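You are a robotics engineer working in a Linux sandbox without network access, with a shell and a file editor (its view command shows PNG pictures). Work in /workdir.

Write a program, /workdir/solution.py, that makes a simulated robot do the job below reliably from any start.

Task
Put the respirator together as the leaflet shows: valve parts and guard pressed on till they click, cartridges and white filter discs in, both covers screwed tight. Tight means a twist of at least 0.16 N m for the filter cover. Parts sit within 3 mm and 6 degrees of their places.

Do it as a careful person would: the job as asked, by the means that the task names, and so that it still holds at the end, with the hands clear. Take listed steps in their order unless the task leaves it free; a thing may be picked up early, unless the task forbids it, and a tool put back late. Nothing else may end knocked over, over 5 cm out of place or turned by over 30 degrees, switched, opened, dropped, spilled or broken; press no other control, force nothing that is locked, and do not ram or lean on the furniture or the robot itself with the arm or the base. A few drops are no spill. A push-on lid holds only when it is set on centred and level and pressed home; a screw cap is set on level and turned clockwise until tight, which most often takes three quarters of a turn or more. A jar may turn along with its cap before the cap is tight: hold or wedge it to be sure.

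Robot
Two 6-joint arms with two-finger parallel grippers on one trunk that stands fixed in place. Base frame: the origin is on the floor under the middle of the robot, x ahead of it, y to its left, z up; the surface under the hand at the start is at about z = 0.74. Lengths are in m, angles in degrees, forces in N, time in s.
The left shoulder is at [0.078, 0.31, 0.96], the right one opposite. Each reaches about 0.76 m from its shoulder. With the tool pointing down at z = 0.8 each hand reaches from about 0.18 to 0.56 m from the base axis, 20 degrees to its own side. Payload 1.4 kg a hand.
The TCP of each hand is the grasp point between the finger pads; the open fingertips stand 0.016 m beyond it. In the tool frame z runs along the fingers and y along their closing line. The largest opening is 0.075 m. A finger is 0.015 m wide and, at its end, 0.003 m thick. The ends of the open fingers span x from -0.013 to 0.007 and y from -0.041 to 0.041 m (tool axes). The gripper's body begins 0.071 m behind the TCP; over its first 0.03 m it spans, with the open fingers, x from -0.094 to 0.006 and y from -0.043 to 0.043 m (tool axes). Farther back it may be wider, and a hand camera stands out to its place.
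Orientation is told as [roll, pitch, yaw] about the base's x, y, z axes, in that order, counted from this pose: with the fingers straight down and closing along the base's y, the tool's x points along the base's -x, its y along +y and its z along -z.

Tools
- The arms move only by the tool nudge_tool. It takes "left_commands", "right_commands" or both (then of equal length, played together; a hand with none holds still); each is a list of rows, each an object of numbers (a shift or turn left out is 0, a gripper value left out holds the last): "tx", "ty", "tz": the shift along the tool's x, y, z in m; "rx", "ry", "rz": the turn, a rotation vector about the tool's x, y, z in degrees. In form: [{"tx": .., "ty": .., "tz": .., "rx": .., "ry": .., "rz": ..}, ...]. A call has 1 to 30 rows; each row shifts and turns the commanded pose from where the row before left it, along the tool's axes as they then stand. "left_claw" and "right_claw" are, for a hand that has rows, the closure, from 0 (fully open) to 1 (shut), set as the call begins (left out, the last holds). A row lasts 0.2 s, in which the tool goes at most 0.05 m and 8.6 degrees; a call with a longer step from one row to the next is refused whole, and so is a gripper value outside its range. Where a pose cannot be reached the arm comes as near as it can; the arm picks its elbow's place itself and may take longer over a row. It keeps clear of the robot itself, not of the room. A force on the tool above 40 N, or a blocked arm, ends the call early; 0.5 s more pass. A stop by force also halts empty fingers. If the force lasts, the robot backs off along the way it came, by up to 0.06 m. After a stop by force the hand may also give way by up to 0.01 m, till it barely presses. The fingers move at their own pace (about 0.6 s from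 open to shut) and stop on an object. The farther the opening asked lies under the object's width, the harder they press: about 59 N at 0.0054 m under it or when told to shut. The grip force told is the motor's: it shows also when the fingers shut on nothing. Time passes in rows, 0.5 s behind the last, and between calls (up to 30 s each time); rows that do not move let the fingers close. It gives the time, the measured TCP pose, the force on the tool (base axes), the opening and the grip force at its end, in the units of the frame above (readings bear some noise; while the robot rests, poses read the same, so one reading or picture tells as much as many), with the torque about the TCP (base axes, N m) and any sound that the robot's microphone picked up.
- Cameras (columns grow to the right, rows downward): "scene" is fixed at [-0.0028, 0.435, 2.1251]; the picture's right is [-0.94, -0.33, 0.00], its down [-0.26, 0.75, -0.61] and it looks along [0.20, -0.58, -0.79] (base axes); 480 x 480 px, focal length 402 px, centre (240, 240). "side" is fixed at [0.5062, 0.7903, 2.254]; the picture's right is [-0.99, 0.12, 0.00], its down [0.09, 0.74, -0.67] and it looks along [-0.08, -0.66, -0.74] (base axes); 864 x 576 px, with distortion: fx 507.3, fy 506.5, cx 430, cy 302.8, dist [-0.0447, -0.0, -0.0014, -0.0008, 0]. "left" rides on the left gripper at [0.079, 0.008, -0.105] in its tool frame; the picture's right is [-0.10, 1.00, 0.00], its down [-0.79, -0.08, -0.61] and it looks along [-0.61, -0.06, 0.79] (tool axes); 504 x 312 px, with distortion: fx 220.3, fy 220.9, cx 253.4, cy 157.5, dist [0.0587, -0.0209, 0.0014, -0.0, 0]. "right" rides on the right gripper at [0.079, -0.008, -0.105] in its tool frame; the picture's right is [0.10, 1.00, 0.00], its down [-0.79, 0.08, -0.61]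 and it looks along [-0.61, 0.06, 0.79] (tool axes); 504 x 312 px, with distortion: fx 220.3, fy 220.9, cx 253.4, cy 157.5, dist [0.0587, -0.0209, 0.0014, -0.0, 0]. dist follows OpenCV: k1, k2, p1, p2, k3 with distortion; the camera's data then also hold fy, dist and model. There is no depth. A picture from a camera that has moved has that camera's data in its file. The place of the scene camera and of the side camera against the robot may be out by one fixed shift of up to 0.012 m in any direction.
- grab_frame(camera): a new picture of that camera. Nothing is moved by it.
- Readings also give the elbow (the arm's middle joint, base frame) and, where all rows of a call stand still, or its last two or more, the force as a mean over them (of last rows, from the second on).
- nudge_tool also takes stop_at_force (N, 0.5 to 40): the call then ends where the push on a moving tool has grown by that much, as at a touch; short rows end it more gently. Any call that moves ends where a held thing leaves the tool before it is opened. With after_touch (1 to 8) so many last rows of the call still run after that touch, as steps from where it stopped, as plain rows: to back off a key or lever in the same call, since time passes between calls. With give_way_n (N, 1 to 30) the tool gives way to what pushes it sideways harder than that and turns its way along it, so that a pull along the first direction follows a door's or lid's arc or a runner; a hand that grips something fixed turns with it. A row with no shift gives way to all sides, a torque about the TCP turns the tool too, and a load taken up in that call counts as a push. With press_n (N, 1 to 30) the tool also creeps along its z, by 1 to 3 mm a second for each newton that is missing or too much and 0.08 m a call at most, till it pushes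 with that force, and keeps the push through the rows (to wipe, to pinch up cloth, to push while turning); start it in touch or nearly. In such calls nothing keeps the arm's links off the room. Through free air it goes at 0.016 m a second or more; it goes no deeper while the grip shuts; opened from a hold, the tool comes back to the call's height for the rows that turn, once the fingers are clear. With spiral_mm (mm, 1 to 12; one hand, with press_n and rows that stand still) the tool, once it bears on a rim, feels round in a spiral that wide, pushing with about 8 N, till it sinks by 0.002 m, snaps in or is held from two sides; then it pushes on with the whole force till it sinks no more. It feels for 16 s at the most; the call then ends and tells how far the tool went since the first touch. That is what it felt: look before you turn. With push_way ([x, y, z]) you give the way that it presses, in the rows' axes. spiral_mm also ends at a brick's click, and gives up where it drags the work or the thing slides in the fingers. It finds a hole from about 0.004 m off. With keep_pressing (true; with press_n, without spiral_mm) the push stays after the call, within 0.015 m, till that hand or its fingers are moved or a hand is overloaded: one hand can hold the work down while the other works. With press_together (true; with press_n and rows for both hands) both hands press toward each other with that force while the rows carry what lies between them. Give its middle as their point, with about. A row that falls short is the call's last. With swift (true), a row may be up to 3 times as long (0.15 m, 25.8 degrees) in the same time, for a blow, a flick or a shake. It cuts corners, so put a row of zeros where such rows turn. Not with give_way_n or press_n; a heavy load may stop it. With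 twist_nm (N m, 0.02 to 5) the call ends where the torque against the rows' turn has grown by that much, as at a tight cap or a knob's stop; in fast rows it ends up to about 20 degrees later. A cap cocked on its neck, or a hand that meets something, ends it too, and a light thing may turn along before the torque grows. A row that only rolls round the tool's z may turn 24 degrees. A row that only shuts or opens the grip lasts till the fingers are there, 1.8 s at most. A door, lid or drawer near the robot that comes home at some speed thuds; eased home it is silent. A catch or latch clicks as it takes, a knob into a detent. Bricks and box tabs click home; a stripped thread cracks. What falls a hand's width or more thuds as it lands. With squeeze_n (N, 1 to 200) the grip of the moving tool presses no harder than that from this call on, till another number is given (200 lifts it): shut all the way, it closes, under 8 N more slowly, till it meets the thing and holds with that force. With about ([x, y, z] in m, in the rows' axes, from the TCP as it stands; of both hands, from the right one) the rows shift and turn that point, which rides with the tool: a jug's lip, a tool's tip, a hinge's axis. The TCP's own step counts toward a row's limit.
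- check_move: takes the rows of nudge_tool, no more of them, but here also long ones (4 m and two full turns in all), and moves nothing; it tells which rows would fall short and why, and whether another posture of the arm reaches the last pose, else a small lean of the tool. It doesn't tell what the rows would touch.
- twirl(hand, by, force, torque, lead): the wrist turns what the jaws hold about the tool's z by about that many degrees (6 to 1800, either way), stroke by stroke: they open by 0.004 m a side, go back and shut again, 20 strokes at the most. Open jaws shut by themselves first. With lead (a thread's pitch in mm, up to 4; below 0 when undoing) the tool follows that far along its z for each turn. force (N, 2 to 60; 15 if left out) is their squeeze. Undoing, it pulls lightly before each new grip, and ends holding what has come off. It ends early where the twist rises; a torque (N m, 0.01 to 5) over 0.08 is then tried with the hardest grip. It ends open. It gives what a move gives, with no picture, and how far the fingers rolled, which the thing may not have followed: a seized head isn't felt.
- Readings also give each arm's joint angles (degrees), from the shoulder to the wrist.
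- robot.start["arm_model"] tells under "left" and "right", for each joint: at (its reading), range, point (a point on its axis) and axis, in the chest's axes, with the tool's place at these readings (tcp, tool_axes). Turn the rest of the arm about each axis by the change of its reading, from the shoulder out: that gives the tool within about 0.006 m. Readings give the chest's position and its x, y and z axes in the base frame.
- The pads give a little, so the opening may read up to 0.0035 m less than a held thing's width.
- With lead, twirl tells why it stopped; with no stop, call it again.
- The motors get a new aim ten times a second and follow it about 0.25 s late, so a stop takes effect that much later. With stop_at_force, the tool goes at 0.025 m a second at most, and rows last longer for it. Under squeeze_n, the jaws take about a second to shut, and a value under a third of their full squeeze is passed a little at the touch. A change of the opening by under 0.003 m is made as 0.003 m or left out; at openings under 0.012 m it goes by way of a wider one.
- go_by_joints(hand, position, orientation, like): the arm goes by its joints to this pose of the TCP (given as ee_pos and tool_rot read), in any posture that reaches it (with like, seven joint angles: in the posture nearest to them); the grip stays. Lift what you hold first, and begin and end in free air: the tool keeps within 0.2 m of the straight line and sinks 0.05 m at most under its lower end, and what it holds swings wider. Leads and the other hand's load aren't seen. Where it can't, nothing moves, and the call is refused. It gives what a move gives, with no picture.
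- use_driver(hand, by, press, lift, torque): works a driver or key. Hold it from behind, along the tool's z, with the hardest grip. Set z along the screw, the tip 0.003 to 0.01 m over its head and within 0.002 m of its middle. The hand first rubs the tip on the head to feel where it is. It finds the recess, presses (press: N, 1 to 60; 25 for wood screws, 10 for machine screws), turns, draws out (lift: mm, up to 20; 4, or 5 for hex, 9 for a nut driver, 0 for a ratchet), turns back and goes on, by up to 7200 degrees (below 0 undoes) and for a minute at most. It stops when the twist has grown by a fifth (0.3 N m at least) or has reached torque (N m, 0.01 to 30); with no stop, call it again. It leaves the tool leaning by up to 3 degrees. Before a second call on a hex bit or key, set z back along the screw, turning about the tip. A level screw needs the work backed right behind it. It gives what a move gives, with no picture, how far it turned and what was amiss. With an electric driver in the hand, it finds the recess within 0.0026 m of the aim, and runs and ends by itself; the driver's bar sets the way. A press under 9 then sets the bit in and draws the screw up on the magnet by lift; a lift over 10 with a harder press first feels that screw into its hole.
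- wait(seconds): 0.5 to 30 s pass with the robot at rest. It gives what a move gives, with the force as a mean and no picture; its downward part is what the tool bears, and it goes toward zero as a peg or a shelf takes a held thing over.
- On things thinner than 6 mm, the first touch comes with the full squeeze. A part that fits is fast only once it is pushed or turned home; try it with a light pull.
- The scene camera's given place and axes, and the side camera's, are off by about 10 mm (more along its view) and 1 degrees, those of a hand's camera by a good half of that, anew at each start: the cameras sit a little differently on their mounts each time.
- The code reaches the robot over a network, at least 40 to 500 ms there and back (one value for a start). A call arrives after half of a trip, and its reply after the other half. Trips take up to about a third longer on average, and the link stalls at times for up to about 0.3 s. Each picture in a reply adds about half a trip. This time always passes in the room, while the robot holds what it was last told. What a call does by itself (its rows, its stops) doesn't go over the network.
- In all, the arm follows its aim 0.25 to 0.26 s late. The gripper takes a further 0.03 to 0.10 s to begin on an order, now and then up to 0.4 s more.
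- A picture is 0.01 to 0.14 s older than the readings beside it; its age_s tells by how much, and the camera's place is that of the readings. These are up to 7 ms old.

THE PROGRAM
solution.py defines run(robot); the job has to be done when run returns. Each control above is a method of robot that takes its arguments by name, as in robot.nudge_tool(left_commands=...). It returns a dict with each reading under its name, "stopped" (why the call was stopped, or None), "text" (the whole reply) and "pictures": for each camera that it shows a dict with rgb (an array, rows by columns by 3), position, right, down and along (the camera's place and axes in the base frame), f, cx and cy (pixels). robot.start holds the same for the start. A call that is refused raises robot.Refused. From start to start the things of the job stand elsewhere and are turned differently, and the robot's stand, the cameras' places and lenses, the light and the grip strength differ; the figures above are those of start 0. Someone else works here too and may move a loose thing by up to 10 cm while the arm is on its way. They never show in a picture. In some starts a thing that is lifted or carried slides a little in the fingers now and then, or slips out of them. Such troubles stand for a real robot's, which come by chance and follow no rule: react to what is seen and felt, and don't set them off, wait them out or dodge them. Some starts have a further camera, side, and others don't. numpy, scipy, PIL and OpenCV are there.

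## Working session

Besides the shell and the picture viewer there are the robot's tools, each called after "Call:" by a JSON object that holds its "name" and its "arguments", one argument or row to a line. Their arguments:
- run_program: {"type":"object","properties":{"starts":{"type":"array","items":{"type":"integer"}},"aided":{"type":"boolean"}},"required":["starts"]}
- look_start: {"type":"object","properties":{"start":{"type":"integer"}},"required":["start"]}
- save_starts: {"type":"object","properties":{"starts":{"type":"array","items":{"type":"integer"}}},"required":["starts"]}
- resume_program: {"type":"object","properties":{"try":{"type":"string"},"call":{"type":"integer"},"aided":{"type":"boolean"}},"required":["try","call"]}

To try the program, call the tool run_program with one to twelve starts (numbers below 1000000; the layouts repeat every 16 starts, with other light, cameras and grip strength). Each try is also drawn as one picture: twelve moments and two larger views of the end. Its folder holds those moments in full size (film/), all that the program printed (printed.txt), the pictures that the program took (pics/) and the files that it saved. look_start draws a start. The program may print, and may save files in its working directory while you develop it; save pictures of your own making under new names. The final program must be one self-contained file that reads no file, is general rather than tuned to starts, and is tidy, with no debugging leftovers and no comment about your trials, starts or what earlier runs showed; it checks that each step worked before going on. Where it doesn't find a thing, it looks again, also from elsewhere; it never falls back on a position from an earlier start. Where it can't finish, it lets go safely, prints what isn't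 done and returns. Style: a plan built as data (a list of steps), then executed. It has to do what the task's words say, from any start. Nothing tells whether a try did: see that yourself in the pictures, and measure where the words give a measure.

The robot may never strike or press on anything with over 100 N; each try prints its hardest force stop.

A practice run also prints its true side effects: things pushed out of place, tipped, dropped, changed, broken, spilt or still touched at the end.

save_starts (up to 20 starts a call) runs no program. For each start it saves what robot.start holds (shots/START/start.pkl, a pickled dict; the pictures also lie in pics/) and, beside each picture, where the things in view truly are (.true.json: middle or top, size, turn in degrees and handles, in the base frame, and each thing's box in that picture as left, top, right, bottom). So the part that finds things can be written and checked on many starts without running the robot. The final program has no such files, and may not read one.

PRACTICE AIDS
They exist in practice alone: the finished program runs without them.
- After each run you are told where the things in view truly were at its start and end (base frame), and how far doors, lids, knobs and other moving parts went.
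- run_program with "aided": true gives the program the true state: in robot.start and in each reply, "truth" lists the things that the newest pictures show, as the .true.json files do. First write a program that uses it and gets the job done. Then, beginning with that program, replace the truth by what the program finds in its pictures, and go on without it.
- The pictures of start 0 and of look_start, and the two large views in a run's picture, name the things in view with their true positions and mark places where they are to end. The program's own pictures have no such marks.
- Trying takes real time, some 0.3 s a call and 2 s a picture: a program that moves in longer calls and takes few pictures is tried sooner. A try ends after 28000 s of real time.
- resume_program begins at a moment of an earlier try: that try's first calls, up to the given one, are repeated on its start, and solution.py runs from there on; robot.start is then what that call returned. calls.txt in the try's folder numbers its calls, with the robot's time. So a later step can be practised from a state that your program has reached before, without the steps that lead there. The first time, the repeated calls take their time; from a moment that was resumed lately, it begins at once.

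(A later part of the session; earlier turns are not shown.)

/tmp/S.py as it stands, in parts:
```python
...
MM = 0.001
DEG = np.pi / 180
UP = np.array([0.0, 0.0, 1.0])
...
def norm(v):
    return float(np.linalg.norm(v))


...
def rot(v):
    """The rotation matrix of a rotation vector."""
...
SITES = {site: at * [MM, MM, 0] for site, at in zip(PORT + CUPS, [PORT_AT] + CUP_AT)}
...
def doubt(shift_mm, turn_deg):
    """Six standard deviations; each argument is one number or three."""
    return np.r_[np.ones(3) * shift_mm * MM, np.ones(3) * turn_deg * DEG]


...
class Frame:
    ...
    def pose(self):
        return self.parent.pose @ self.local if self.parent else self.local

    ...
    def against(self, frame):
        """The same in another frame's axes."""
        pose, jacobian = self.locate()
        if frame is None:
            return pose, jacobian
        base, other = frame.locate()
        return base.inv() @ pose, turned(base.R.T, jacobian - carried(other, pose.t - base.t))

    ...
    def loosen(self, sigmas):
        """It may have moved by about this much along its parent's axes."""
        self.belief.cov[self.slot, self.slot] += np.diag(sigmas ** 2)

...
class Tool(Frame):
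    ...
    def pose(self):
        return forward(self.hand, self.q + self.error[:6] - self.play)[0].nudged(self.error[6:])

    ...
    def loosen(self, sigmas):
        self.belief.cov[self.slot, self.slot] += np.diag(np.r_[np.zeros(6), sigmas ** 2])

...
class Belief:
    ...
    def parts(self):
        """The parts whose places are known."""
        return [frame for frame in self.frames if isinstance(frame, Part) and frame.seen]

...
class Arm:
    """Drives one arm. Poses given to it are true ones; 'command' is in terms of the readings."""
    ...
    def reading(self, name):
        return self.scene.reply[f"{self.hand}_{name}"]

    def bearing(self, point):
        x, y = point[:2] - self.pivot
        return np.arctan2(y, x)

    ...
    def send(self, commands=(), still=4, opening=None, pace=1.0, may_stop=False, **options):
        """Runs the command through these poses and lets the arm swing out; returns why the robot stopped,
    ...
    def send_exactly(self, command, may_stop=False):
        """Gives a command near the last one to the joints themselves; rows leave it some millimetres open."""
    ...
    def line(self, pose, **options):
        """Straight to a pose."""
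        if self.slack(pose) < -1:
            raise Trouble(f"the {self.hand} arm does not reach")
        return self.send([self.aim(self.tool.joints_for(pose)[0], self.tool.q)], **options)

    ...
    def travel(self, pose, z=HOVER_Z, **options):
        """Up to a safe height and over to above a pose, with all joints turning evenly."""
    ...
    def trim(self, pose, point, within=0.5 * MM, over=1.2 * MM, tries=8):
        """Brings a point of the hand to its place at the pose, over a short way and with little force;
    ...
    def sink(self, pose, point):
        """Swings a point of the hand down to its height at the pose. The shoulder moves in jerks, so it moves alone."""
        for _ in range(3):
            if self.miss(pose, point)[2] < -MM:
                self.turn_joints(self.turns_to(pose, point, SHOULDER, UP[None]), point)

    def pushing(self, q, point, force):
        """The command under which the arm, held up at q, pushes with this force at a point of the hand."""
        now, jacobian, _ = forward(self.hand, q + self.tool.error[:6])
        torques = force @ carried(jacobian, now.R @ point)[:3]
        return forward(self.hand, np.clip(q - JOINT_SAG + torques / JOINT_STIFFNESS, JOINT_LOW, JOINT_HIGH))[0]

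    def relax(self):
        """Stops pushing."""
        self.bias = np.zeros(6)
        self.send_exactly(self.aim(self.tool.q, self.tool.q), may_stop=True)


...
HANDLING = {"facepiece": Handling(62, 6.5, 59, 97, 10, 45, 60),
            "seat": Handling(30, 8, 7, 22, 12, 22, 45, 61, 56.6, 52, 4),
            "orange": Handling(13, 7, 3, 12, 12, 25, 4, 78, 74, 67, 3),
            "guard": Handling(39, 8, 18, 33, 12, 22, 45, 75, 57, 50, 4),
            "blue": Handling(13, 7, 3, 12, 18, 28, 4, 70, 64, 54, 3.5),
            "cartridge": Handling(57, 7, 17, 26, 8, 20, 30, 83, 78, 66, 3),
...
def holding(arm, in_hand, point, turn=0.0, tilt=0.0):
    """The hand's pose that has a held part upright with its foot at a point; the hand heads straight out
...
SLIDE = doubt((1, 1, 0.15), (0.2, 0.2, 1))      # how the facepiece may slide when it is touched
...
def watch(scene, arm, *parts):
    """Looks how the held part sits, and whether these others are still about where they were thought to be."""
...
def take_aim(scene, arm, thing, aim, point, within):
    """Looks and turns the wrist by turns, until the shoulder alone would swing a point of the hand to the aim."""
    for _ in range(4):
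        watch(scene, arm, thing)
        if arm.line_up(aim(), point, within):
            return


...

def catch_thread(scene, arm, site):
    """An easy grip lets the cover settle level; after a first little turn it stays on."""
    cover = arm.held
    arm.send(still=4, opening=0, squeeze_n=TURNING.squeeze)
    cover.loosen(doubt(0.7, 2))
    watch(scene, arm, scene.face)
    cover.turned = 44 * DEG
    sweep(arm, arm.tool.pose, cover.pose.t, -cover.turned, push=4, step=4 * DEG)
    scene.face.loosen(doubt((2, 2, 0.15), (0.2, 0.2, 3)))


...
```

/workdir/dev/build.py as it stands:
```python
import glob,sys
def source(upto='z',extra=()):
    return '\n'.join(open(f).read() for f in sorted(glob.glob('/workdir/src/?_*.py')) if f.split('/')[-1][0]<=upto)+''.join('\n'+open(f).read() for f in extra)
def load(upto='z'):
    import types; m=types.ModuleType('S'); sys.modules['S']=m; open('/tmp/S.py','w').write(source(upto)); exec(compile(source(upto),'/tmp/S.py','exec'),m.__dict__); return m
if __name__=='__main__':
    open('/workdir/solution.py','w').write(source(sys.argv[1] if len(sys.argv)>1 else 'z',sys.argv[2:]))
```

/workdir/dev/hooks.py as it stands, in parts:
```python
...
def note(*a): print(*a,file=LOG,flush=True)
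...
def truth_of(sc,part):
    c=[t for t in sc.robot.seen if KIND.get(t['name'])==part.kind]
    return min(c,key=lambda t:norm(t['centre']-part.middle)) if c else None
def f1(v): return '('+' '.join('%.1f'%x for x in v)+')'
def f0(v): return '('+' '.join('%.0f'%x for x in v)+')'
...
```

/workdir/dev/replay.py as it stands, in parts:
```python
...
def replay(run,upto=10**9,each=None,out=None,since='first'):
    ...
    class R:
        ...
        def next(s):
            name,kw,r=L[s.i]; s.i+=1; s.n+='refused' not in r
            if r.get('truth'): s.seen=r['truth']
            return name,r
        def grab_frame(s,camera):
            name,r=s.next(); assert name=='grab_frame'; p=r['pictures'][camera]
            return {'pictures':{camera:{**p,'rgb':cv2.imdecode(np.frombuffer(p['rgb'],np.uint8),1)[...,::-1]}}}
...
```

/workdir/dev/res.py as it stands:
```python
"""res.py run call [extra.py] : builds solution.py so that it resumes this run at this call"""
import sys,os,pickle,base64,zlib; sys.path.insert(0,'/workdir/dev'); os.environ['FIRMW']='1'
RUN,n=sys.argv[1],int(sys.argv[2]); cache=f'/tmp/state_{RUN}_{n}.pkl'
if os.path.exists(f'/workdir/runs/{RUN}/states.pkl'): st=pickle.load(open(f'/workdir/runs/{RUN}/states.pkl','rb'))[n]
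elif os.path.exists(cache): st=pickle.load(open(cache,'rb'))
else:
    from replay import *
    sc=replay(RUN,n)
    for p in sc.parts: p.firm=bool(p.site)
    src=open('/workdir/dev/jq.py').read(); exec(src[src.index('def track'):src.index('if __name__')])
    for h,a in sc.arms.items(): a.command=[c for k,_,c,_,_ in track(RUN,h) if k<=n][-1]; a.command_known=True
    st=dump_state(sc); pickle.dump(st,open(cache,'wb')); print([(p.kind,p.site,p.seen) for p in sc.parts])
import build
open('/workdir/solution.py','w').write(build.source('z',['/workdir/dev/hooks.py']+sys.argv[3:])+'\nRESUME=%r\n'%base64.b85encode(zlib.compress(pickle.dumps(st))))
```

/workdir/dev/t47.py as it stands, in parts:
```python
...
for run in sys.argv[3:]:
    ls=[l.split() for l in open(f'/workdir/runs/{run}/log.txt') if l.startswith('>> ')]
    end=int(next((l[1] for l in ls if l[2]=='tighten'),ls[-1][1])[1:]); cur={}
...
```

View /tmp/o806.jpg

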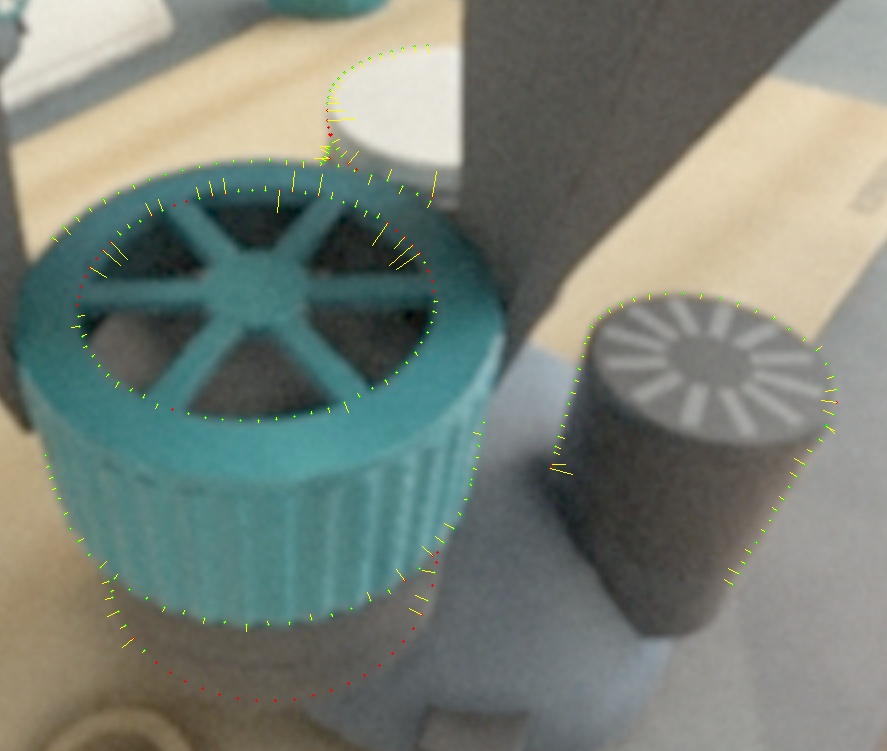

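```bash
cd /workdir; grep -E '^>> .*fit set' runs/044_start46/log.txt runs/044_start45/log.txt; cat > dev/x_land.py <<'EOF'
LAST=[None]
def snap_(sc,hand,tag):
    r=sc.robot.grab_frame(camera=hand); T=r['truth']; f=[t for t in T if 'facep' in t['name']]; w=[]
    if f:
        f=f[0]
        for t in T:
            p=rot(-UP*f['yaw']*DEG)@(np.array(t['centre'])-f['centre'])*1000; k=int(p[0]<0)
            if 'white filter' in t['name']: w.append('w%d'%k+f1(p[:2]-[48*(1-2*k),10.3])+'y%d'%((t['yaw']-f['yaw'])%360))
            if 'cover' in t['name'] and norm(p[:2])<70: w.append('c%d'%k+f1(p-[48*(1-2*k),10.3,-22.5])+'t%d'%t['tilt'])
        note('  SNAP',tag,f0(np.array(f['centre'])*1000),f['yaw'],f['tilt'],*sorted(w),'z%.1f'%(r[hand+'_ee_pos'][2]*1000) if hand+'_ee_pos' in r else '')
SNAPPING=[False]
_ex2=Arm.send_exactly
def ex2_(arm,*a,**k):
    r=_ex2(arm,*a,**k)
    if SNAPPING[0]: snap_(arm.scene,arm.hand,'j z%.1f'%(arm.tool.pose.t[2]*1000))
    return r
Arm.send_exactly=ex2_
def lower_in(scene,arm,site):
    part,face=arm.held,scene.face; how=HANDLING[part.kind]; near=84.5
    def at(z,aside=(0,0)):
        sgn=np.sign(SITES[site][0])
        return holding(arm,part.local,face.pose(SITES[site]+np.array([aside[0]*sgn,aside[1],z])*MM))
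    def over(z): return arm.over(at(78),part.local.t,at(z)(part.local.t))
    arm.travel(at(how.above)); watch(scene,arm,face)
    for up,pace in ((20,1),(6,0.25)):
        arm.line(over(how.above+up),pace=pace); watch(scene,arm,face)
    for z in (103,98,93,88):
        arm.trim(at(z),part.local.t,0.7*MM,2*MM,tries=3); watch(scene,arm,face)
    for aside in [(0,-.5),(0,0),(1,-.5),(-1,-.5),(0,1),(0,-2),(0,-.5),(0,-.5)]:
      for sq in (30,2):
        note('VARIANT',aside,sq)
        arm.trim(at(near,aside),part.local.t,2*MM,2.5*MM,tries=4)
        arm.send(still=4,opening=0,squeeze_n=sq); note('  w%.1f g%.1f'%(arm.tool.opening*1000,arm.reading('grip_force')))
        take_aim(scene,arm,face,lambda: at(79.5,aside),part.local.t,0.45*MM); snap_(scene,arm.hand,'before')
        SNAPPING[0]=True
        arm.sink(at(75.5),part.local.t); note('  push')
        for command in [arm.pushing(arm.tool.q, part.local.t, -force * UP) for force in (3, 5)]: arm.send_exactly(command)
        arm.relax(); SNAPPING[0]=False
        part.loosen(doubt(1,1.5)); face.loosen(0.4*SLIDE); watch(scene,arm,face)
        arm.send(still=4,opening=0,squeeze_n=30)
        for z in (81,86): arm.trim(at(z),part.local.t,2*MM,2.5*MM,tries=3)
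        arm.line(over(87),pace=0.25); watch(scene,arm,face); snap_(scene,arm.hand,'lifted')
    raise KeyboardInterrupt
EOF
python3 - <<'EOF'
import pickle; print(list(pickle.load(open('/workdir/runs/044_start46/states.pkl','rb'))))
EOF
```

```text
runs/044_start46/log.txt:>> #724 fit set one cover on t=746 real=945
runs/044_start46/log.txt:>> #787 fit set the other cover on t=809 real=1032
runs/044_start45/log.txt:>> #698 fit set one cover on t=901 real=1055
runs/044_start45/log.txt:>> #766 fit set the other cover on t=980 real=1158
['first', 28, 131, 222, 301, 422, 485, 534, 600, 617, 663, 724, 787, 871, 1026]
```

```bash
cd /workdir; python3 dev/res.py 044_start46 787 dev/x_land.py
```

```text
(no output)
```

Call:
{"name": "resume_program", "arguments": {
  "try": "044_start46",
  "call": 787,
  "aided": true
}}

```text
start 46: the program crashed; ended at 2136 s after 1613 calls; force stops 0; side effects: mask cover0 is still touched; picture: runs/046_start46/film.png
truly, at the start (base frame, m): respirator facepiece middle [0.481, -0.027, 0.787], turned -171.0 degrees; filter cartridge middle [0.266, 0.094, 0.758], turned 89.0 degrees; white filter disc middle [0.389, 0.224, 0.758], turned -93.0 degrees; filter cartridge middle [0.507, -0.193, 0.761], turned -98.0 degrees; white filter disc middle [0.362, -0.306, 0.758], turned -93.0 degrees; valve seat middle [0.334, 0.036, 0.761], turned -93.0 degrees; orange valve disc middle [0.326, -0.038, 0.754], turned -93.0 degrees; valve guard middle [0.311, -0.126, 0.765], turned 162.0 degrees; blue valve disc middle [0.377, -0.221, 0.754], turned 71.0 degrees; filter cover middle [0.48, 0.217, 0.765], turned -58.0 degrees; blue valve disc middle [0.549, -0.282, 0.754], turned 82.0 degrees; filter cover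 middle [0.301, -0.21, 0.765], turned -111.0 degrees; respirator board middle [0.426, -0.044, 0.748], turned -93.0 degrees; respirator leaflet middle [0.712, -0.12, 0.873], turned -91.0 degrees
truly, at the end (base frame, m): respirator facepiece middle [0.507, 0.262, 0.838], turned 147.0 degrees; filter cartridge middle [0.463, 0.278, 0.88], turned 108.0 degrees; white filter disc middle [0.467, 0.278, 0.896], turned -82.0 degrees; filter cartridge middle [0.544, 0.227, 0.876], turned -32.0 degrees; white filter disc middle [0.548, 0.225, 0.892], turned -14.0 degrees; valve seat middle [0.536, 0.305, 0.862], turned -125.0 degrees; orange valve disc middle [0.536, 0.305, 0.872], turned -92.0 degrees; valve guard middle [0.536, 0.305, 0.866], turned 145.0 degrees; blue valve disc middle [0.462, 0.278, 0.861], turned 150.0 degrees; filter cover middle [0.463, 0.278, 0.893], turned -51.0 degrees; blue valve disc middle [0.543, 0.227, 0.857], turned 157.0 degrees; filter cover middle [0.544, 0.226, 0.889], turned -64.0 degrees; respirator board middle [0.426, -0.044, 0.748], turned -93.0 degrees
set the other cover on: the facepiece has moved
set the other cover on: the facepiece has moved
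set the other cover on: the facepiece has moved
set the other cover on: the facepiece has moved
set the other cover on: cannot find the facepiece
Traceback (most recent call last):
  File "solution.py", line 2110, in run
    try: _run(spy)
         ~~~~^^^^^
  File "solution.py", line 1936, in run
    if not attempt(scene, step.text, step.skill, step):
           ~~~~~~~^^^^^^^^^^^^^^^^^^^^^^^^^^^^^^^^^^^^
  File "solution.py", line 2103, in attempt
    ok=_attempt(sc,text,*a)
  File "solution.py", line 1922, in attempt
    skill(scene, *arguments)
    ~~~~~^^^^^^^^^^^^^^^^^^^
  File "solution.py", line 2022, in g
    try: return f(*a,**k)
                ~^^^^^^^^
  File "solution.py", line 1745, in fit
    free_hands(scene)
    ~~~~~~~~~~^^^^^^^
  File "solution.py", line 1598, in free_hands
    scene.survey([part for part in scene.belief.parts if part.parent is None])
    ~~~~~~~~~~~~^^^^^^^^^^^^^^^^^^^^^^^^^^^^^^^^^^^^^^^^^^^^^^^^^^^^^^^^^^^^^^
  File "solution.py", line 1200, in survey
    spots.sort(key=lambda spot: min(norm(spot[1].t + [0.08, 0, 0] - part.pose.t) for part in parts))
    ~~~~~~~~~~^^^^^^^^^^^^^^^^^^^^^^^^^^^^^^^^^^^^^^^^^^^^^^^^^^^^^^^^^^^^^^^^^^^^^^^^^^^^^^^^^^^^^^
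  File "solution.py", line 1200, in <lambda>
    spots.sort(key=lambda spot: min(norm(spot[1].t + [0.08, 0, 0] - part.pose.t) for part in parts))
                                ~~~^^^^^^^^^^^^^^^^^^^^^^^^^^^^^^^^^^^^^^^^^^^^^^^^^^^^^^^^^^^^^^^^
ValueError: min() iterable argument is empty
```

```bash
cd /workdir; ls runs | tail -3; grep -E 'VARIANT|SNAP|push|!!|^  w' runs/046_start46/log.txt | cut -c1-150 | sed 's/  SNAP//' | head -130
```

```text
044_start47
045_start40
046_start46
VARIANT (0, -0.5) 30
  w68.7 g29.1
 before (368 -57 787) 99.0 0 c0(-2.0 -1.4 85.5)t2 c1(-0.1 -0.7 74.5)t0 w0(-0.6 1.4)y134 w1(-0.1 -0.7)y201 
 j z856.2 (368 -57 787) 99.0 0 c0(-0.9 -0.5 80.5)t2 c1(-0.1 -0.7 74.5)t0 w0(-0.6 1.4)y134 w1(-0.1 -0.7)y201 
 j z851.3 (368 -57 787) 99.0 0 c0(0.2 0.3 75.5)t1 c1(1.1 0.2 75.5)t0 w0(0.4 1.3)y135 w1(1.1 0.2)y201 
  push
 j z851.4 (368 -57 787) 99.0 0 c0(0.2 0.3 75.5)t0 c1(1.1 0.2 75.5)t0 w0(0.4 1.3)y135 w1(1.1 0.2)y201 
 j z851.1 (368 -57 787) 99.0 0 c0(0.2 0.3 75.5)t0 c1(1.1 0.2 75.5)t0 w0(0.4 1.3)y135 w1(1.1 0.2)y201 
 j z851.5 (368 -57 787) 99.0 0 c0(0.2 0.3 75.5)t0 c1(1.1 0.2 75.5)t0 w0(0.4 1.3)y135 w1(1.1 0.2)y201 
 lifted (367 -55 787) 100.0 0 c0(-2.9 -2.0 89.5)t2 c1(0.1 0.2 74.5)t0 w0(-0.6 -0.4)y134 w1(1.1 0.0)y201 
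VARIANT (0, -0.5) 2
  w69.4 g5.3
 before (367 -55 787) 100.0 0 c0(-0.9 -2.4 81.5)t1 c1(0.1 0.2 74.5)t0 w0(-0.6 -0.4)y134 w1(1.1 0.0)y201 
 j z855.1 (367 -55 787) 100.0 0 c0(-0.7 -1.4 78.5)t1 c1(0.1 0.2 74.5)t0 w0(-0.6 -0.4)y134 w1(1.1 0.0)y201 
 j z854.8 (367 -55 787) 100.0 0 c0(-0.7 -1.4 78.5)t1 c1(0.1 0.2 74.5)t0 w0(-0.6 -0.4)y134 w1(1.1 0.0)y201 
 j z854.3 (367 -55 787) 100.0 0 c0(-0.7 -1.4 77.5)t1 c1(0.1 0.2 74.5)t0 w0(-0.6 -0.4)y134 w1(1.1 0.0)y201 
 j z853.6 (367 -55 787) 100.0 0 c0(-0.7 -1.4 77.5)t1 c1(0.1 0.2 74.5)t0 w0(-0.6 -0.4)y134 w1(1.1 0.0)y201 
  push
 j z853.6 (367 -55 787) 100.0 0 c0(-0.7 -1.4 77.5)t1 c1(0.1 0.2 74.5)t0 w0(-0.6 -0.4)y134 w1(1.1 0.0)y201 
 j z852.3 (367 -55 787) 99.0 0 c0(-0.9 -0.5 76.5)t3 c1(-0.1 -0.7 74.5)t0 w0(-1.1 -1.5)y133 w1(0.9 -0.8)y201 
 j z852.8 (367 -55 787) 99.0 0 c0(-0.9 -0.5 76.5)t3 c1(-0.1 -0.7 74.5)t0 w0(-1.1 -1.5)y133 w1(0.9 -0.8)y201 
 lifted (367 -55 787) 99.0 0 c0(-2.0 -1.4 87.5)t2 c1(-0.1 -0.7 74.5)t0 w0(-1.1 -1.5)y133 w1(0.9 -0.8)y201 
VARIANT (0, 0) 30
  w68.7 g26.3
 before (367 -55 787) 99.0 0 c0(-0.9 -0.5 81.5)t1 c1(-0.1 -0.7 74.5)t0 w0(-1.1 -1.5)y133 w1(0.9 -0.8)y201 
 j z854.5 (367 -55 787) 99.0 0 c0(0.2 0.3 78.5)t1 c1(-0.1 -0.7 74.5)t0 w0(-1.1 -1.5)y133 w1(0.9 -0.8)y201 
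 j z851.2 (367 -54 787) 99.0 0 c0(-0.7 0.4 75.5)t0 c1(-0.9 0.5 75.5)t0 w0(-1.9 -0.4)y134 w1(-0.1 -0.7)y201 
 j z851.3 (367 -55 787) 99.0 0 c0(0.2 0.3 75.5)t0 c1(0.1 0.3 75.5)t0 w0(-0.9 -0.5)y134 w1(0.9 -0.8)y201 
 j z851.3 (367 -55 787) 99.0 0 c0(0.2 0.3 75.5)t0 c1(0.1 0.3 75.5)t0 w0(-0.9 -0.5)y134 w1(0.9 -0.8)y201 
  push
 j z851.3 (367 -55 787) 99.0 0 c0(0.2 0.3 75.5)t0 c1(0.1 0.3 74.5)t0 w0(-0.9 -0.5)y134 w1(0.9 -0.8)y201 
 j z851.0 (367 -54 787) 99.0 0 c0(-0.7 0.4 75.5)t0 c1(-1.1 -0.5 74.5)t0 w0(-1.9 -0.4)y134 w1(-0.1 -0.7)y202 
 j z851.4 (367 -54 787) 99.0 0 c0(-0.7 0.4 75.5)t0 c1(-1.1 -0.5 74.5)t0 w0(-1.9 -0.4)y134 w1(-0.1 -0.7)y202 
 lifted (367 -54 787) 99.0 0 c0(-1.7 0.6 84.5)t2 c1(-0.1 -0.7 74.5)t0 w0(-1.9 -0.4)y134 w1(0.9 -0.8)y202 
VARIANT (0, 0) 2
  w69.4 g5.0
 before (367 -54 787) 99.0 0 c0(-3.0 -1.2 86.5)t2 c1(-0.1 -0.7 74.5)t0 w0(-1.9 -0.4)y134 w1(0.9 -0.8)y202 
 j z857.5 (367 -54 787) 99.0 0 c0(-1.9 -0.4 81.5)t2 c1(-0.1 -0.7 74.5)t0 w0(-1.9 -0.4)y134 w1(0.9 -0.8)y202 
 j z855.1 (367 -54 787) 99.0 0 c0(-1.9 -0.4 79.5)t1 c1(-0.1 -0.7 74.5)t0 w0(-1.9 -0.4)y134 w1(0.9 -0.8)y202 
 j z854.4 (367 -54 787) 99.0 0 c0(-1.9 -0.4 78.5)t1 c1(-0.1 -0.7 74.5)t0 w0(-1.9 -0.4)y134 w1(0.9 -0.8)y202 
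 j z853.7 (367 -54 787) 99.0 0 c0(-1.9 -0.4 77.5)t1 c1(0.1 0.3 74.5)t0 w0(-1.9 -0.4)y134 w1(0.9 -0.8)y202 
 j z853.5 (367 -54 787) 99.0 0 c0(-2.9 -0.2 77.5)t1 c1(-0.1 -0.7 74.5)t0 w0(-1.9 -0.4)y134 w1(0.9 -0.8)y202 
  push
 j z853.7 (367 -54 787) 99.0 0 c0(-1.9 -0.4 77.5)t1 c1(-0.1 -0.7 74.5)t0 w0(-1.9 -0.4)y134 w1(0.9 -0.8)y202 
 j z852.6 (367 -54 787) 100.0 0 c0(-2.9 -2.0 76.5)t3 c1(0.3 1.2 75.5)t0 w0(-0.7 -1.4)y133 w1(1.1 0.0)y201 
 j z853.1 (367 -54 787) 100.0 0 c0(-2.9 -2.0 76.5)t4 c1(0.1 0.2 74.5)t0 w0(-1.7 -1.2)y133 w1(1.1 0.0)y201 
 lifted (368 -55 787) 100.0 0 c0(-0.6 -0.4 86.5)t6 c1(0.1 0.2 74.5)t0 w0(-0.9 -2.4)y131 w1(0.9 -1.0)y202 
VARIANT (1, -0.5) 30
  w68.7 g26.2
 before (368 -55 787) 100.0 0 c0(0.3 -1.5 81.5)t5 c1(0.1 0.2 74.5)t0 w0(-0.9 -2.4)y131 w1(0.9 -1.0)y202 
 j z857.4 (368 -55 787) 100.0 0 c0(0.3 -1.5 81.5)t5 c1(0.1 0.2 74.5)t0 w0(-0.9 -2.4)y131 w1(0.9 -1.0)y202 
 j z857.0 (368 -55 787) 100.0 0 c0(0.3 -1.5 80.5)t5 c1(1.1 0.0 75.5)t0 w0(0.3 -1.5)y131 w1(0.9 -1.0)y202 
 j z857.0 (368 -55 787) 100.0 0 c0(0.3 -1.5 80.5)t5 c1(0.1 0.2 75.5)t0 w0(0.3 -1.5)y131 w1(0.9 -1.0)y202 
 j z856.9 (368 -55 787) 100.0 0 c0(0.3 -1.5 80.5)t5 c1(0.1 0.2 75.5)t0 w0(0.3 -1.5)y131 w1(0.9 -1.0)y202 
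 j z857.0 (368 -55 787) 100.0 0 c0(0.3 -1.5 80.5)t5 c1(0.1 0.2 75.5)t0 w0(0.3 -1.5)y131 w1(0.9 -1.0)y202 
 j z854.6 (368 -54 788) 100.0 1 c0(0.3 -1.5 77.5)t2 c1(1.3 1.0 75.5)t1 w0(0.4 -0.6)y131 w1(1.1 0.0)y202 
  push
 j z854.9 (368 -54 788) 100.0 1 c0(-0.7 -1.4 77.5)t2 c1(1.3 1.0 75.5)t1 w0(0.4 -0.6)y131 w1(1.1 0.0)y202 
 j z854.6 (368 -54 788) 100.0 1 c0(-0.7 -1.4 77.5)t2 c1(1.3 1.0 75.5)t1 w0(0.4 -0.6)y131 w1(1.1 0.0)y202 
 j z856.0 (368 -55 787) 100.0 0 c0(-0.7 -1.4 79.5)t2 c1(0.1 0.2 74.5)t0 w0(-0.9 -2.4)y131 w1(0.9 -1.0)y202 
 lifted (368 -55 787) 100.0 0 c0(1.4 -0.7 83.5)t2 c1(0.1 0.2 74.5)t0 w0(-0.9 -2.4)y131 w1(0.9 -1.0)y202 
VARIANT (1, -0.5) 2
  w69.0 g5.1
 before (368 -55 787) 100.0 0 c0(-0.9 -2.4 85.5)t2 c1(0.1 0.2 74.5)t0 w0(-0.9 -2.4)y131 w1(0.9 -1.0)y202 
 j z857.3 (368 -55 787) 100.0 0 c0(0.3 -1.5 80.5)t2 c1(0.1 0.2 74.5)t0 w0(-0.9 -2.4)y131 w1(0.9 -1.0)y202 
 j z855.4 (368 -55 787) 100.0 0 c0(-0.9 -2.4 79.5)t2 c1(0.1 0.2 74.5)t0 w0(-0.9 -2.4)y131 w1(0.9 -1.0)y202 
 j z854.7 (368 -55 787) 100.0 0 c0(-0.9 -2.4 78.5)t1 c1(0.1 0.2 74.5)t0 w0(-0.9 -2.4)y131 w1(0.9 -1.0)y202 
 j z854.4 (368 -55 787) 100.0 0 c0(-2.1 -3.2 78.5)t1 c1(0.1 0.2 74.5)t0 w0(-0.9 -2.4)y131 w1(0.9 -1.0)y202 
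 j z854.3 (368 -55 787) 100.0 0 c0(-2.1 -3.2 78.5)t1 c1(0.1 0.2 74.5)t0 w0(-0.9 -2.4)y131 w1(0.9 -1.0)y202 
  push
 j z854.5 (368 -55 787) 100.0 0 c0(-2.1 -3.2 78.5)t1 c1(0.1 0.2 74.5)t0 w0(-0.9 -2.4)y131 w1(0.9 -1.0)y202 
 j z854.2 (368 -55 787) 100.0 0 c0(-2.1 -3.2 78.5)t1 c1(0.1 0.2 74.5)t0 w0(-0.9 -2.4)y131 w1(0.9 -1.0)y202 
 j z854.8 (368 -55 787) 100.0 0 c0(-2.1 -3.2 78.5)t1 c1(0.1 0.2 74.5)t0 w0(-0.9 -2.4)y131 w1(0.9 -1.0)y202 
 lifted (368 -55 787) 100.0 0 c0(-0.7 -1.4 86.5)t2 c1(0.1 0.2 74.5)t0 w0(-0.9 -2.4)y131 w1(0.9 -1.0)y202 
VARIANT (-1, -0.5) 30
  w68.3 g26.8
 before (368 -55 787) 100.0 0 c0(-2.9 -2.0 84.5)t2 c1(0.1 0.2 74.5)t0 w0(-0.9 -2.4)y132 w1(0.9 -1.0)y202 
 j z855.0 (368 -55 787) 100.0 0 c0(-0.9 -2.4 79.5)t2 c1(0.1 0.2 74.5)t0 w0(-0.9 -2.4)y132 w1(0.9 -1.0)y202 
 j z854.6 (368 -55 787) 100.0 0 c0(-0.9 -2.4 79.5)t1 c1(0.1 0.2 74.5)t0 w0(-0.9 -2.4)y132 w1(0.9 -1.0)y202 
 j z854.6 (368 -55 787) 100.0 0 c0(-0.9 -2.4 78.5)t1 c1(0.1 0.2 74.5)t0 w0(-0.9 -2.4)y132 w1(0.9 -1.0)y202 
 j z854.4 (368 -55 787) 100.0 0 c0(-0.9 -2.4 78.5)t1 c1(0.1 0.2 74.5)t0 w0(-0.9 -2.4)y132 w1(0.9 -1.0)y202 
  push
 j z854.6 (368 -55 787) 100.0 0 c0(-0.9 -2.4 78.5)t1 c1(0.1 0.2 74.5)t0 w0(-0.9 -2.4)y132 w1(0.9 -1.0)y202 
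 j z854.4 (368 -55 787) 100.0 0 c0(-0.9 -2.4 78.5)t1 c1(0.1 0.2 75.5)t0 w0(-0.9 -2.4)y132 w1(0.9 -1.0)y202 
 j z855.0 (368 -55 787) 100.0 0 c0(-0.9 -2.4 78.5)t1 c1(-0.1 -0.8 74.5)t0 w0(-0.9 -2.4)y132 w1(0.9 -1.0)y202 
 lifted (368 -55 787) 100.0 0 c0(-1.9 -2.2 86.5)t2 c1(-0.1 -0.8 74.5)t0 w0(-0.9 -2.4)y132 w1(0.9 -1.0)y202 
VARIANT (-1, -0.5) 2
  w69.0 g5.9
 before (368 -55 787) 100.0 0 c0(-2.9 -2.0 80.5)t2 c1(-0.1 -0.8 74.5)t0 w0(-0.9 -2.4)y132 w1(0.9 -1.0)y202 
 j z855.1 (368 -55 787) 100.0 0 c0(-2.9 -2.0 78.5)t1 c1(-0.1 -0.8 74.5)t0 w0(-0.9 -2.4)y132 w1(0.9 -1.0)y202 
 j z854.4 (368 -55 787) 100.0 0 c0(-2.9 -2.0 78.5)t0 c1(-0.1 -0.8 74.5)t0 w0(-0.9 -2.4)y132 w1(0.9 -1.0)y202 
 j z853.5 (368 -55 787) 100.0 0 c0(-3.0 -3.0 77.5)t2 c1(-0.1 -0.8 74.5)t0 w0(-0.9 -2.4)y132 w1(0.9 -1.0)y202 
 j z853.2 (368 -55 787) 100.0 0 c0(-4.0 -2.8 77.5)t2 c1(-0.1 -0.8 74.5)t0 w0(-0.9 -2.4)y132 w1(0.9 -1.0)y202 
  push
 j z853.1 (368 -55 787) 100.0 0 c0(-4.0 -2.8 77.5)t3 c1(-0.1 -0.8 74.5)t0 w0(-0.9 -2.4)y132 w1(0.9 -1.0)y202 
 j z853.1 (368 -55 787) 100.0 0 c0(-4.0 -2.8 77.5)t3 c1(0.1 0.2 74.5)t0 w0(-0.9 -2.4)y132 w1(0.9 -1.0)y202 
 j z853.5 (368 -55 787) 100.0 0 c0(-4.0 -2.8 77.5)t3 c1(-0.1 -0.8 74.5)t0 w0(-0.9 -2.4)y132 w1(0.9 -1.0)y202 
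!! #311 fit: the facepiece has moved
VARIANT (0, -0.5) 30
  w68.3 g29.9
 before (368 -55 787) 100.0 0 c0(-1.7 -1.2 83.5)t2 c1(-0.1 -0.8 74.5)t0 w0(-0.9 -2.4)y132 w1(0.9 -1.0)y202 
 j z855.8 (368 -55 787) 100.0 0 c0(-0.7 -1.4 79.5)t2 c1(-0.1 -0.8 74.5)t0 w0(-0.9 -2.4)y132 w1(0.9 -1.0)y202 
 j z855.4 (368 -55 787) 100.0 0 c0(-0.7 -1.4 79.5)t2 c1(0.1 0.2 74.5)t0 w0(-0.9 -2.4)y132 w1(0.9 -1.0)y202 
 j z855.0 (368 -55 787) 100.0 0 c0(-0.6 -0.4 79.5)t2 c1(0.1 0.2 74.5)t0 w0(-0.9 -2.4)y132 w1(0.9 -1.0)y202 
 j z855.0 (368 -55 787) 100.0 0 c0(-0.6 -0.4 79.5)t2 c1(0.1 0.2 74.5)t0 w0(-0.9 -2.4)y132 w1(0.9 -1.0)y202 
  push
 j z855.3 (368 -55 787) 100.0 0 c0(-0.7 -1.4 79.5)t2 c1(0.1 0.2 74.5)t0 w0(-0.9 -2.4)y132 w1(0.9 -1.0)y202 
 j z854.9 (368 -55 787) 100.0 0 c0(-0.6 -0.4 78.5)t2 c1(1.1 0.0 75.5)t0 w0(-0.9 -2.4)y132 w1(0.9 -1.0)y202 
 j z855.6 (368 -55 787) 100.0 0 c0(-0.6 -0.4 79.5)t2 c1(-0.1 -0.8 74.5)t0 w0(-0.9 -2.4)y132 w1(0.9 -1.0)y202 
 lifted (368 -55 787) 100.0 0 c0(-0.4 0.6 85.5)t2 c1(-0.1 -0.8 74.5)t0 w0(-0.9 -2.4)y132 w1(0.9 -1.0)y202 
VARIANT (0, -0.5) 2
  w69.0 g5.8
 before (368 -55 787) 100.0 0 c0(-1.9 -2.2 85.5)t2 c1(-0.1 -0.8 74.5)t0 w0(-0.9 -2.4)y132 w1(0.9 -1.0)y202 
 j z857.6 (368 -55 787) 100.0 0 c0(-0.7 -1.4 80.5)t2 c1(-0.1 -0.8 74.5)t0 w0(-0.9 -2.4)y132 w1(0.9 -1.0)y202 
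 j z854.9 (368 -55 787) 100.0 0 c0(-0.7 -1.4 78.5)t1 c1(-0.1 -0.8 74.5)t0 w0(-0.9 -2.4)y132 w1(0.9 -1.0)y202 
 j z854.6 (368 -55 787) 100.0 0 c0(-0.7 -1.4 78.5)t1 c1(-0.1 -0.8 74.5)t0 w0(-0.9 -2.4)y132 w1(0.9 -1.0)y202 
 j z854.5 (368 -55 787) 100.0 0 c0(-0.7 -1.4 78.5)t1 c1(0.1 0.2 74.5)t0 w0(-0.9 -2.4)y132 w1(0.9 -1.0)y202 
  push
 j z854.6 (368 -55 787) 100.0 0 c0(-0.7 -1.4 78.5)t1 c1(0.1 0.2 74.5)t0 w0(-0.9 -2.4)y132 w1(0.9 -1.0)y202 
 j z854.2 (368 -55 787) 100.0 0 c0(-0.7 -1.4 78.5)t1 c1(0.1 0.2 74.5)t0 w0(-0.9 -2.4)y132 w1(0.9 -1.0)y202 
 j z854.4 (368 -55 787) 100.0 0 c0(-0.7 -1.4 78.5)t2 c1(-0.1 -0.8 74.5)t0 w0(-0.9 -2.4)y132 w1(0.9 -1.0)y202 
 lifted (368 -55 787) 100.0 0 c0(0.6 0.4 85.5)t2 c1(-0.1 -0.8 74.5)t0 w0(-0.9 -2.4)y132 w1(0.9 -1.0)y202 
VARIANT (0, 0) 30
  w68.3 g27.9
 before (368 -55 787) 100.0 0 c0(-1.7 -1.2 85.5)t3 c1(-0.1 -0.8 74.5)t0 w0(-0.9 -2.4)y132 w1(0.9 -1.0)y202 
 j z858.3 (368 -55 787) 100.0 0 c0(-1.7 -1.2 80.5)t2 c1(-0.1 -0.8 74.5)t0 w0(-0.9 -2.4)y132 w1(0.9 -1.0)y202 
 j z855.1 (368 -55 787) 100.0 0 c0(-1.7 -1.2 79.5)t2 c1(0.1 0.2 74.5)t0 w0(-0.9 -2.4)y132 w1(0.9 -1.0)y202 
 j z855.0 (368 -55 787) 100.0 0 c0(-1.7 -1.2 79.5)t2 c1(0.1 0.2 74.5)t0 w0(-0.9 -2.4)y132 w1(0.9 -1.0)y202 
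 j z855.0 (368 -55 787) 100.0 0 c0(-1.7 -1.2 79.5)t2 c1(0.1 0.2 74.5)t0 w0(-0.9 -2.4)y132 w1(0.9 -1.0)y202 
  push
```

```bash
cd /workdir/dev; cat > t57.py <<'EOF'
"""t57.py tag 'stmts' runs: held cover's tilt vector (arm frame, deg) and place against the face, through lower_in"""
from replay import *
import S
exec(sys.argv[2],S.__dict__)
for run in sys.argv[3:]:
    ls=[l.split() for l in open(f'/workdir/runs/{run}/log.txt') if l.startswith('>> ')]
    since=int(next(l[1] for l in ls if ' '.join(l[2:6])=='fit set one cover')[1:])
    end=int(next((l[1] for l in ls if l[2]=='tighten'),ls[-1][1])[1:]); cur={}
    def each(sc,who,arm,parts,bad):
        p=arm.held
        if not p or p.kind!='cover' or who not in('lower_in','descend','take_aim','catch_thread') or parts[0] is not sc.face: return
        b=rot(-UP*arm.bearing(p.pose.t)); t=truth_of(sc,p); tf=truth_of(sc,sc.face)
        if not t or not tf: return
        rel=p.against(sc.face)[0]
        if rel.t[2]>0.09: return
        cur.setdefault(p,[]).append('%d %s z%.0f c%s f%s T%d/%d'%(sc.robot.n,who[:2],rel.t[2]*1000,f1((b@p.pose.R[:,2])[:2]/DEG),f1((b@sc.face.pose.R[:,2])[:2]/DEG),t['tilt'],tf['tilt']))
    try: replay(run,end,each,None,since)
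    except Exception as e: print('err',e)
    for p,c in cur.items():
        k=next((i for i,x in enumerate(c) if ' lo ' in x),len(c)-1)
        print(run[-7:],' | '.join([c[max(k-1,0)],c[k],c[-1]]))
EOF
export OMP_NUM_THREADS=1; (python3 t57.py a "" 039_start{17,20,26,27,28,29,30,31} > /tmp/a1 &  python3 t57.py a "" 044_start{33,36,43,44,45,46,47} > /tmp/a2; wait); cat /tmp/a1 /tmp/a2
```

```text
start17 721 ta z83 c(2.2 0.5) f(0.6 0.5) T0/0 | 726 lo z79 c(2.7 0.5) f(0.6 0.5) T1/0 | 731 ca z77 c(1.8 0.5) f(0.7 0.5) T0/0
start17 874 ta z84 c(1.8 0.5) f(0.9 -0.4) T1/0 | 879 lo z77 c(1.9 0.3) f(0.9 -0.4) T1/1 | 884 ca z77 c(1.3 -0.4) f(0.9 -0.4) T0/0
start20 1124 ta z84 c(1.6 0.7) f(0.4 -0.5) T1/0 | 1129 lo z79 c(2.0 0.7) f(0.4 -0.5) T1/0 | 1150 ca z76 c(1.0 0.1) f(0.5 -0.6) T0/0
start20 1221 ta z82 c(2.1 -0.1) f(0.7 0.5) T1/0 | 1226 lo z79 c(2.6 0.0) f(0.7 0.5) T1/0 | 1251 ca z77 c(3.8 -0.0) f(0.8 0.5) T2/0
start26 799 ta z84 c(2.2 0.3) f(0.7 -0.5) T1/0 | 804 lo z77 c(3.4 0.3) f(0.7 -0.5) T2/0 | 809 ca z77 c(1.7 0.2) f(0.7 -0.5) T0/0
start26 879 ta z83 c(2.2 -0.1) f(0.3 0.4) T1/0 | 882 lo z77 c(3.7 0.2) f(0.3 0.4) T2/0 | 887 ca z77 c(3.5 0.3) f(0.3 0.4) T2/0
start27 683 ta z84 c(2.3 0.1) f(0.7 -0.9) T1/0 | 688 lo z78 c(4.8 0.2) f(0.7 -0.9) T4/0 | 827 ca z77 c(-0.2 1.5) f(0.9 -0.6) T2/0
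start27 886 ta z85 c(1.9 0.4) f(0.9 0.8) T0/0 | 891 lo z76 c(2.1 0.5) f(0.9 0.8) T0/0 | 896 ca z76 c(1.4 0.6) f(0.8 0.7) T0/0
start28 755 ta z86 c(1.6 0.3) f(0.2 0.6) T0/0 | 760 lo z77 c(2.0 0.4) f(0.3 0.7) T0/0 | 765 ca z77 c(1.3 0.6) f(0.3 0.7) T0/0
start28 877 ta z84 c(0.8 0.0) f(0.0 -0.9) T1/0 | 882 lo z77 c(2.2 0.1) f(0.0 -0.8) T2/0 | 887 ca z76 c(0.4 -0.4) f(0.1 -0.9) T0/0
start29 760 ta z85 c(1.7 0.3) f(0.2 -0.1) T1/0 | 764 lo z76 c(2.7 0.2) f(0.2 -0.1) T2/0 | 769 ca z76 c(1.3 0.0) f(0.0 -0.1) T0/0
start29 833 ta z87 c(1.8 -0.1) f(-0.0 -0.2) T1/0 | 841 lo z78 c(3.1 0.1) f(-0.0 -0.2) T2/0 | 862 ca z77 c(1.2 0.1) f(-0.0 -0.2) T0/0
start30 757 ta z84 c(1.5 0.7) f(0.0 -0.3) T1/0 | 762 lo z77 c(2.8 0.7) f(0.0 -0.3) T2/0 | 767 ca z77 c(2.5 0.7) f(0.0 -0.3) T2/0
start30 829 ta z84 c(2.2 -0.2) f(0.3 -0.3) T1/0 | 834 lo z77 c(3.9 -0.1) f(0.3 -0.3) T3/0 | 839 ca z77 c(3.0 -0.0) f(0.3 -0.3) T2/0
start31 847 ta z85 c(1.4 -0.6) f(0.2 -0.3) T1/0 | 850 lo z77 c(2.6 -0.5) f(0.2 -0.3) T2/0 | 855 ca z77 c(1.2 -0.1) f(0.2 -0.3) T0/0
start31 923 ta z82 c(2.0 0.2) f(0.1 0.1) T1/0 | 927 lo z76 c(2.4 0.5) f(0.1 0.1) T2/0 | 932 ca z75 c(1.0 -0.1) f(0.1 0.1) T0/0
start33 769 ta z84 c(-1.3 -0.0) f(0.4 0.3) T3/0 | 774 lo z80 c(-0.5 0.1) f(0.4 0.3) T2/0 | 803 ca z76 c(1.2 0.2) f(0.4 0.3) T0/0
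start33 896 ta z84 c(-0.8 0.6) f(0.4 -0.4) T2/0 | 901 lo z77 c(0.8 0.3) f(0.4 -0.4) T0/0 | 906 ca z77 c(1.1 0.1) f(0.5 -0.4) T0/0
start36 749 ta z82 c(-0.5 0.3) f(0.8 -0.6) T2/0 | 754 lo z80 c(0.0 0.4) f(0.8 -0.6) T2/0 | 792 ca z77 c(1.2 -0.0) f(0.8 -0.6) T0/0
start36 850 ta z85 c(-0.5 -0.3) f(1.0 0.6) T3/0 | 855 lo z77 c(1.5 0.0) f(1.0 0.6) T0/0 | 860 ca z77 c(1.9 0.3) f(1.0 0.5) T0/0
start43 646 ta z83 c(-1.1 0.2) f(0.6 -0.5) T2/0 | 651 lo z80 c(0.4 0.3) f(0.6 -0.5) T0/0 | 684 ca z77 c(1.0 0.1) f(0.5 -0.8) T0/0
start43 743 ta z84 c(-0.6 -0.1) f(0.6 0.5) T2/0 | 748 lo z77 c(0.9 0.1) f(0.7 0.5) T1/1 | 753 ca z77 c(1.5 0.1) f(0.6 0.5) T0/0
start44 809 ta z82 c(-0.8 0.2) f(-0.6 0.5) T2/0 | 814 lo z81 c(-0.6 0.3) f(-0.6 0.5) T2/0 | 855 ca z76 c(1.0 0.7) f(-0.6 0.4) T0/0
start45 752 ta z84 c(-3.2 0.4) f(0.2 -0.5) T4/0 | 755 lo z77 c(-2.3 0.3) f(0.2 -0.5) T3/0 | 760 ca z77 c(-2.2 0.2) f(0.3 -0.4) T3/0
start45 829 ta z85 c(-0.9 0.4) f(0.2 0.1) T2/0 | 834 lo z78 c(0.3 0.4) f(0.2 0.2) T1/0 | 907 ca z75 c(1.0 0.2) f(0.3 0.0) T0/0
start46 771 ta z83 c(-1.4 0.8) f(-0.3 0.2) T2/0 | 776 lo z77 c(0.0 0.7) f(-0.3 0.2) T1/1 | 781 ca z76 c(0.6 0.7) f(-0.3 0.2) T0/0
start46 844 ta z85 c(-1.0 -0.0) f(0.1 -0.1) T2/0 | 849 lo z80 c(-0.3 0.0) f(0.1 -0.1) T2/0 | 865 ca z77 c(-0.8 -0.1) f(0.1 -0.1) T2/0
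start47 810 ta z85 c(-0.6 -0.3) f(0.3 0.1) T2/0 | 813 lo z77 c(0.9 -0.1) f(0.3 0.1) T0/0 | 818 ca z77 c(1.1 -0.1) f(0.2 0.1) T0/0
start47 893 ta z84 c(-0.5 -0.0) f(0.6 -0.1) T1/0 | 896 lo z76 c(0.6 -0.0) f(0.6 -0.1) T0/0 | 901 ca z76 c(0.8 -0.0) f(0.6 -0.0) T0/0
```

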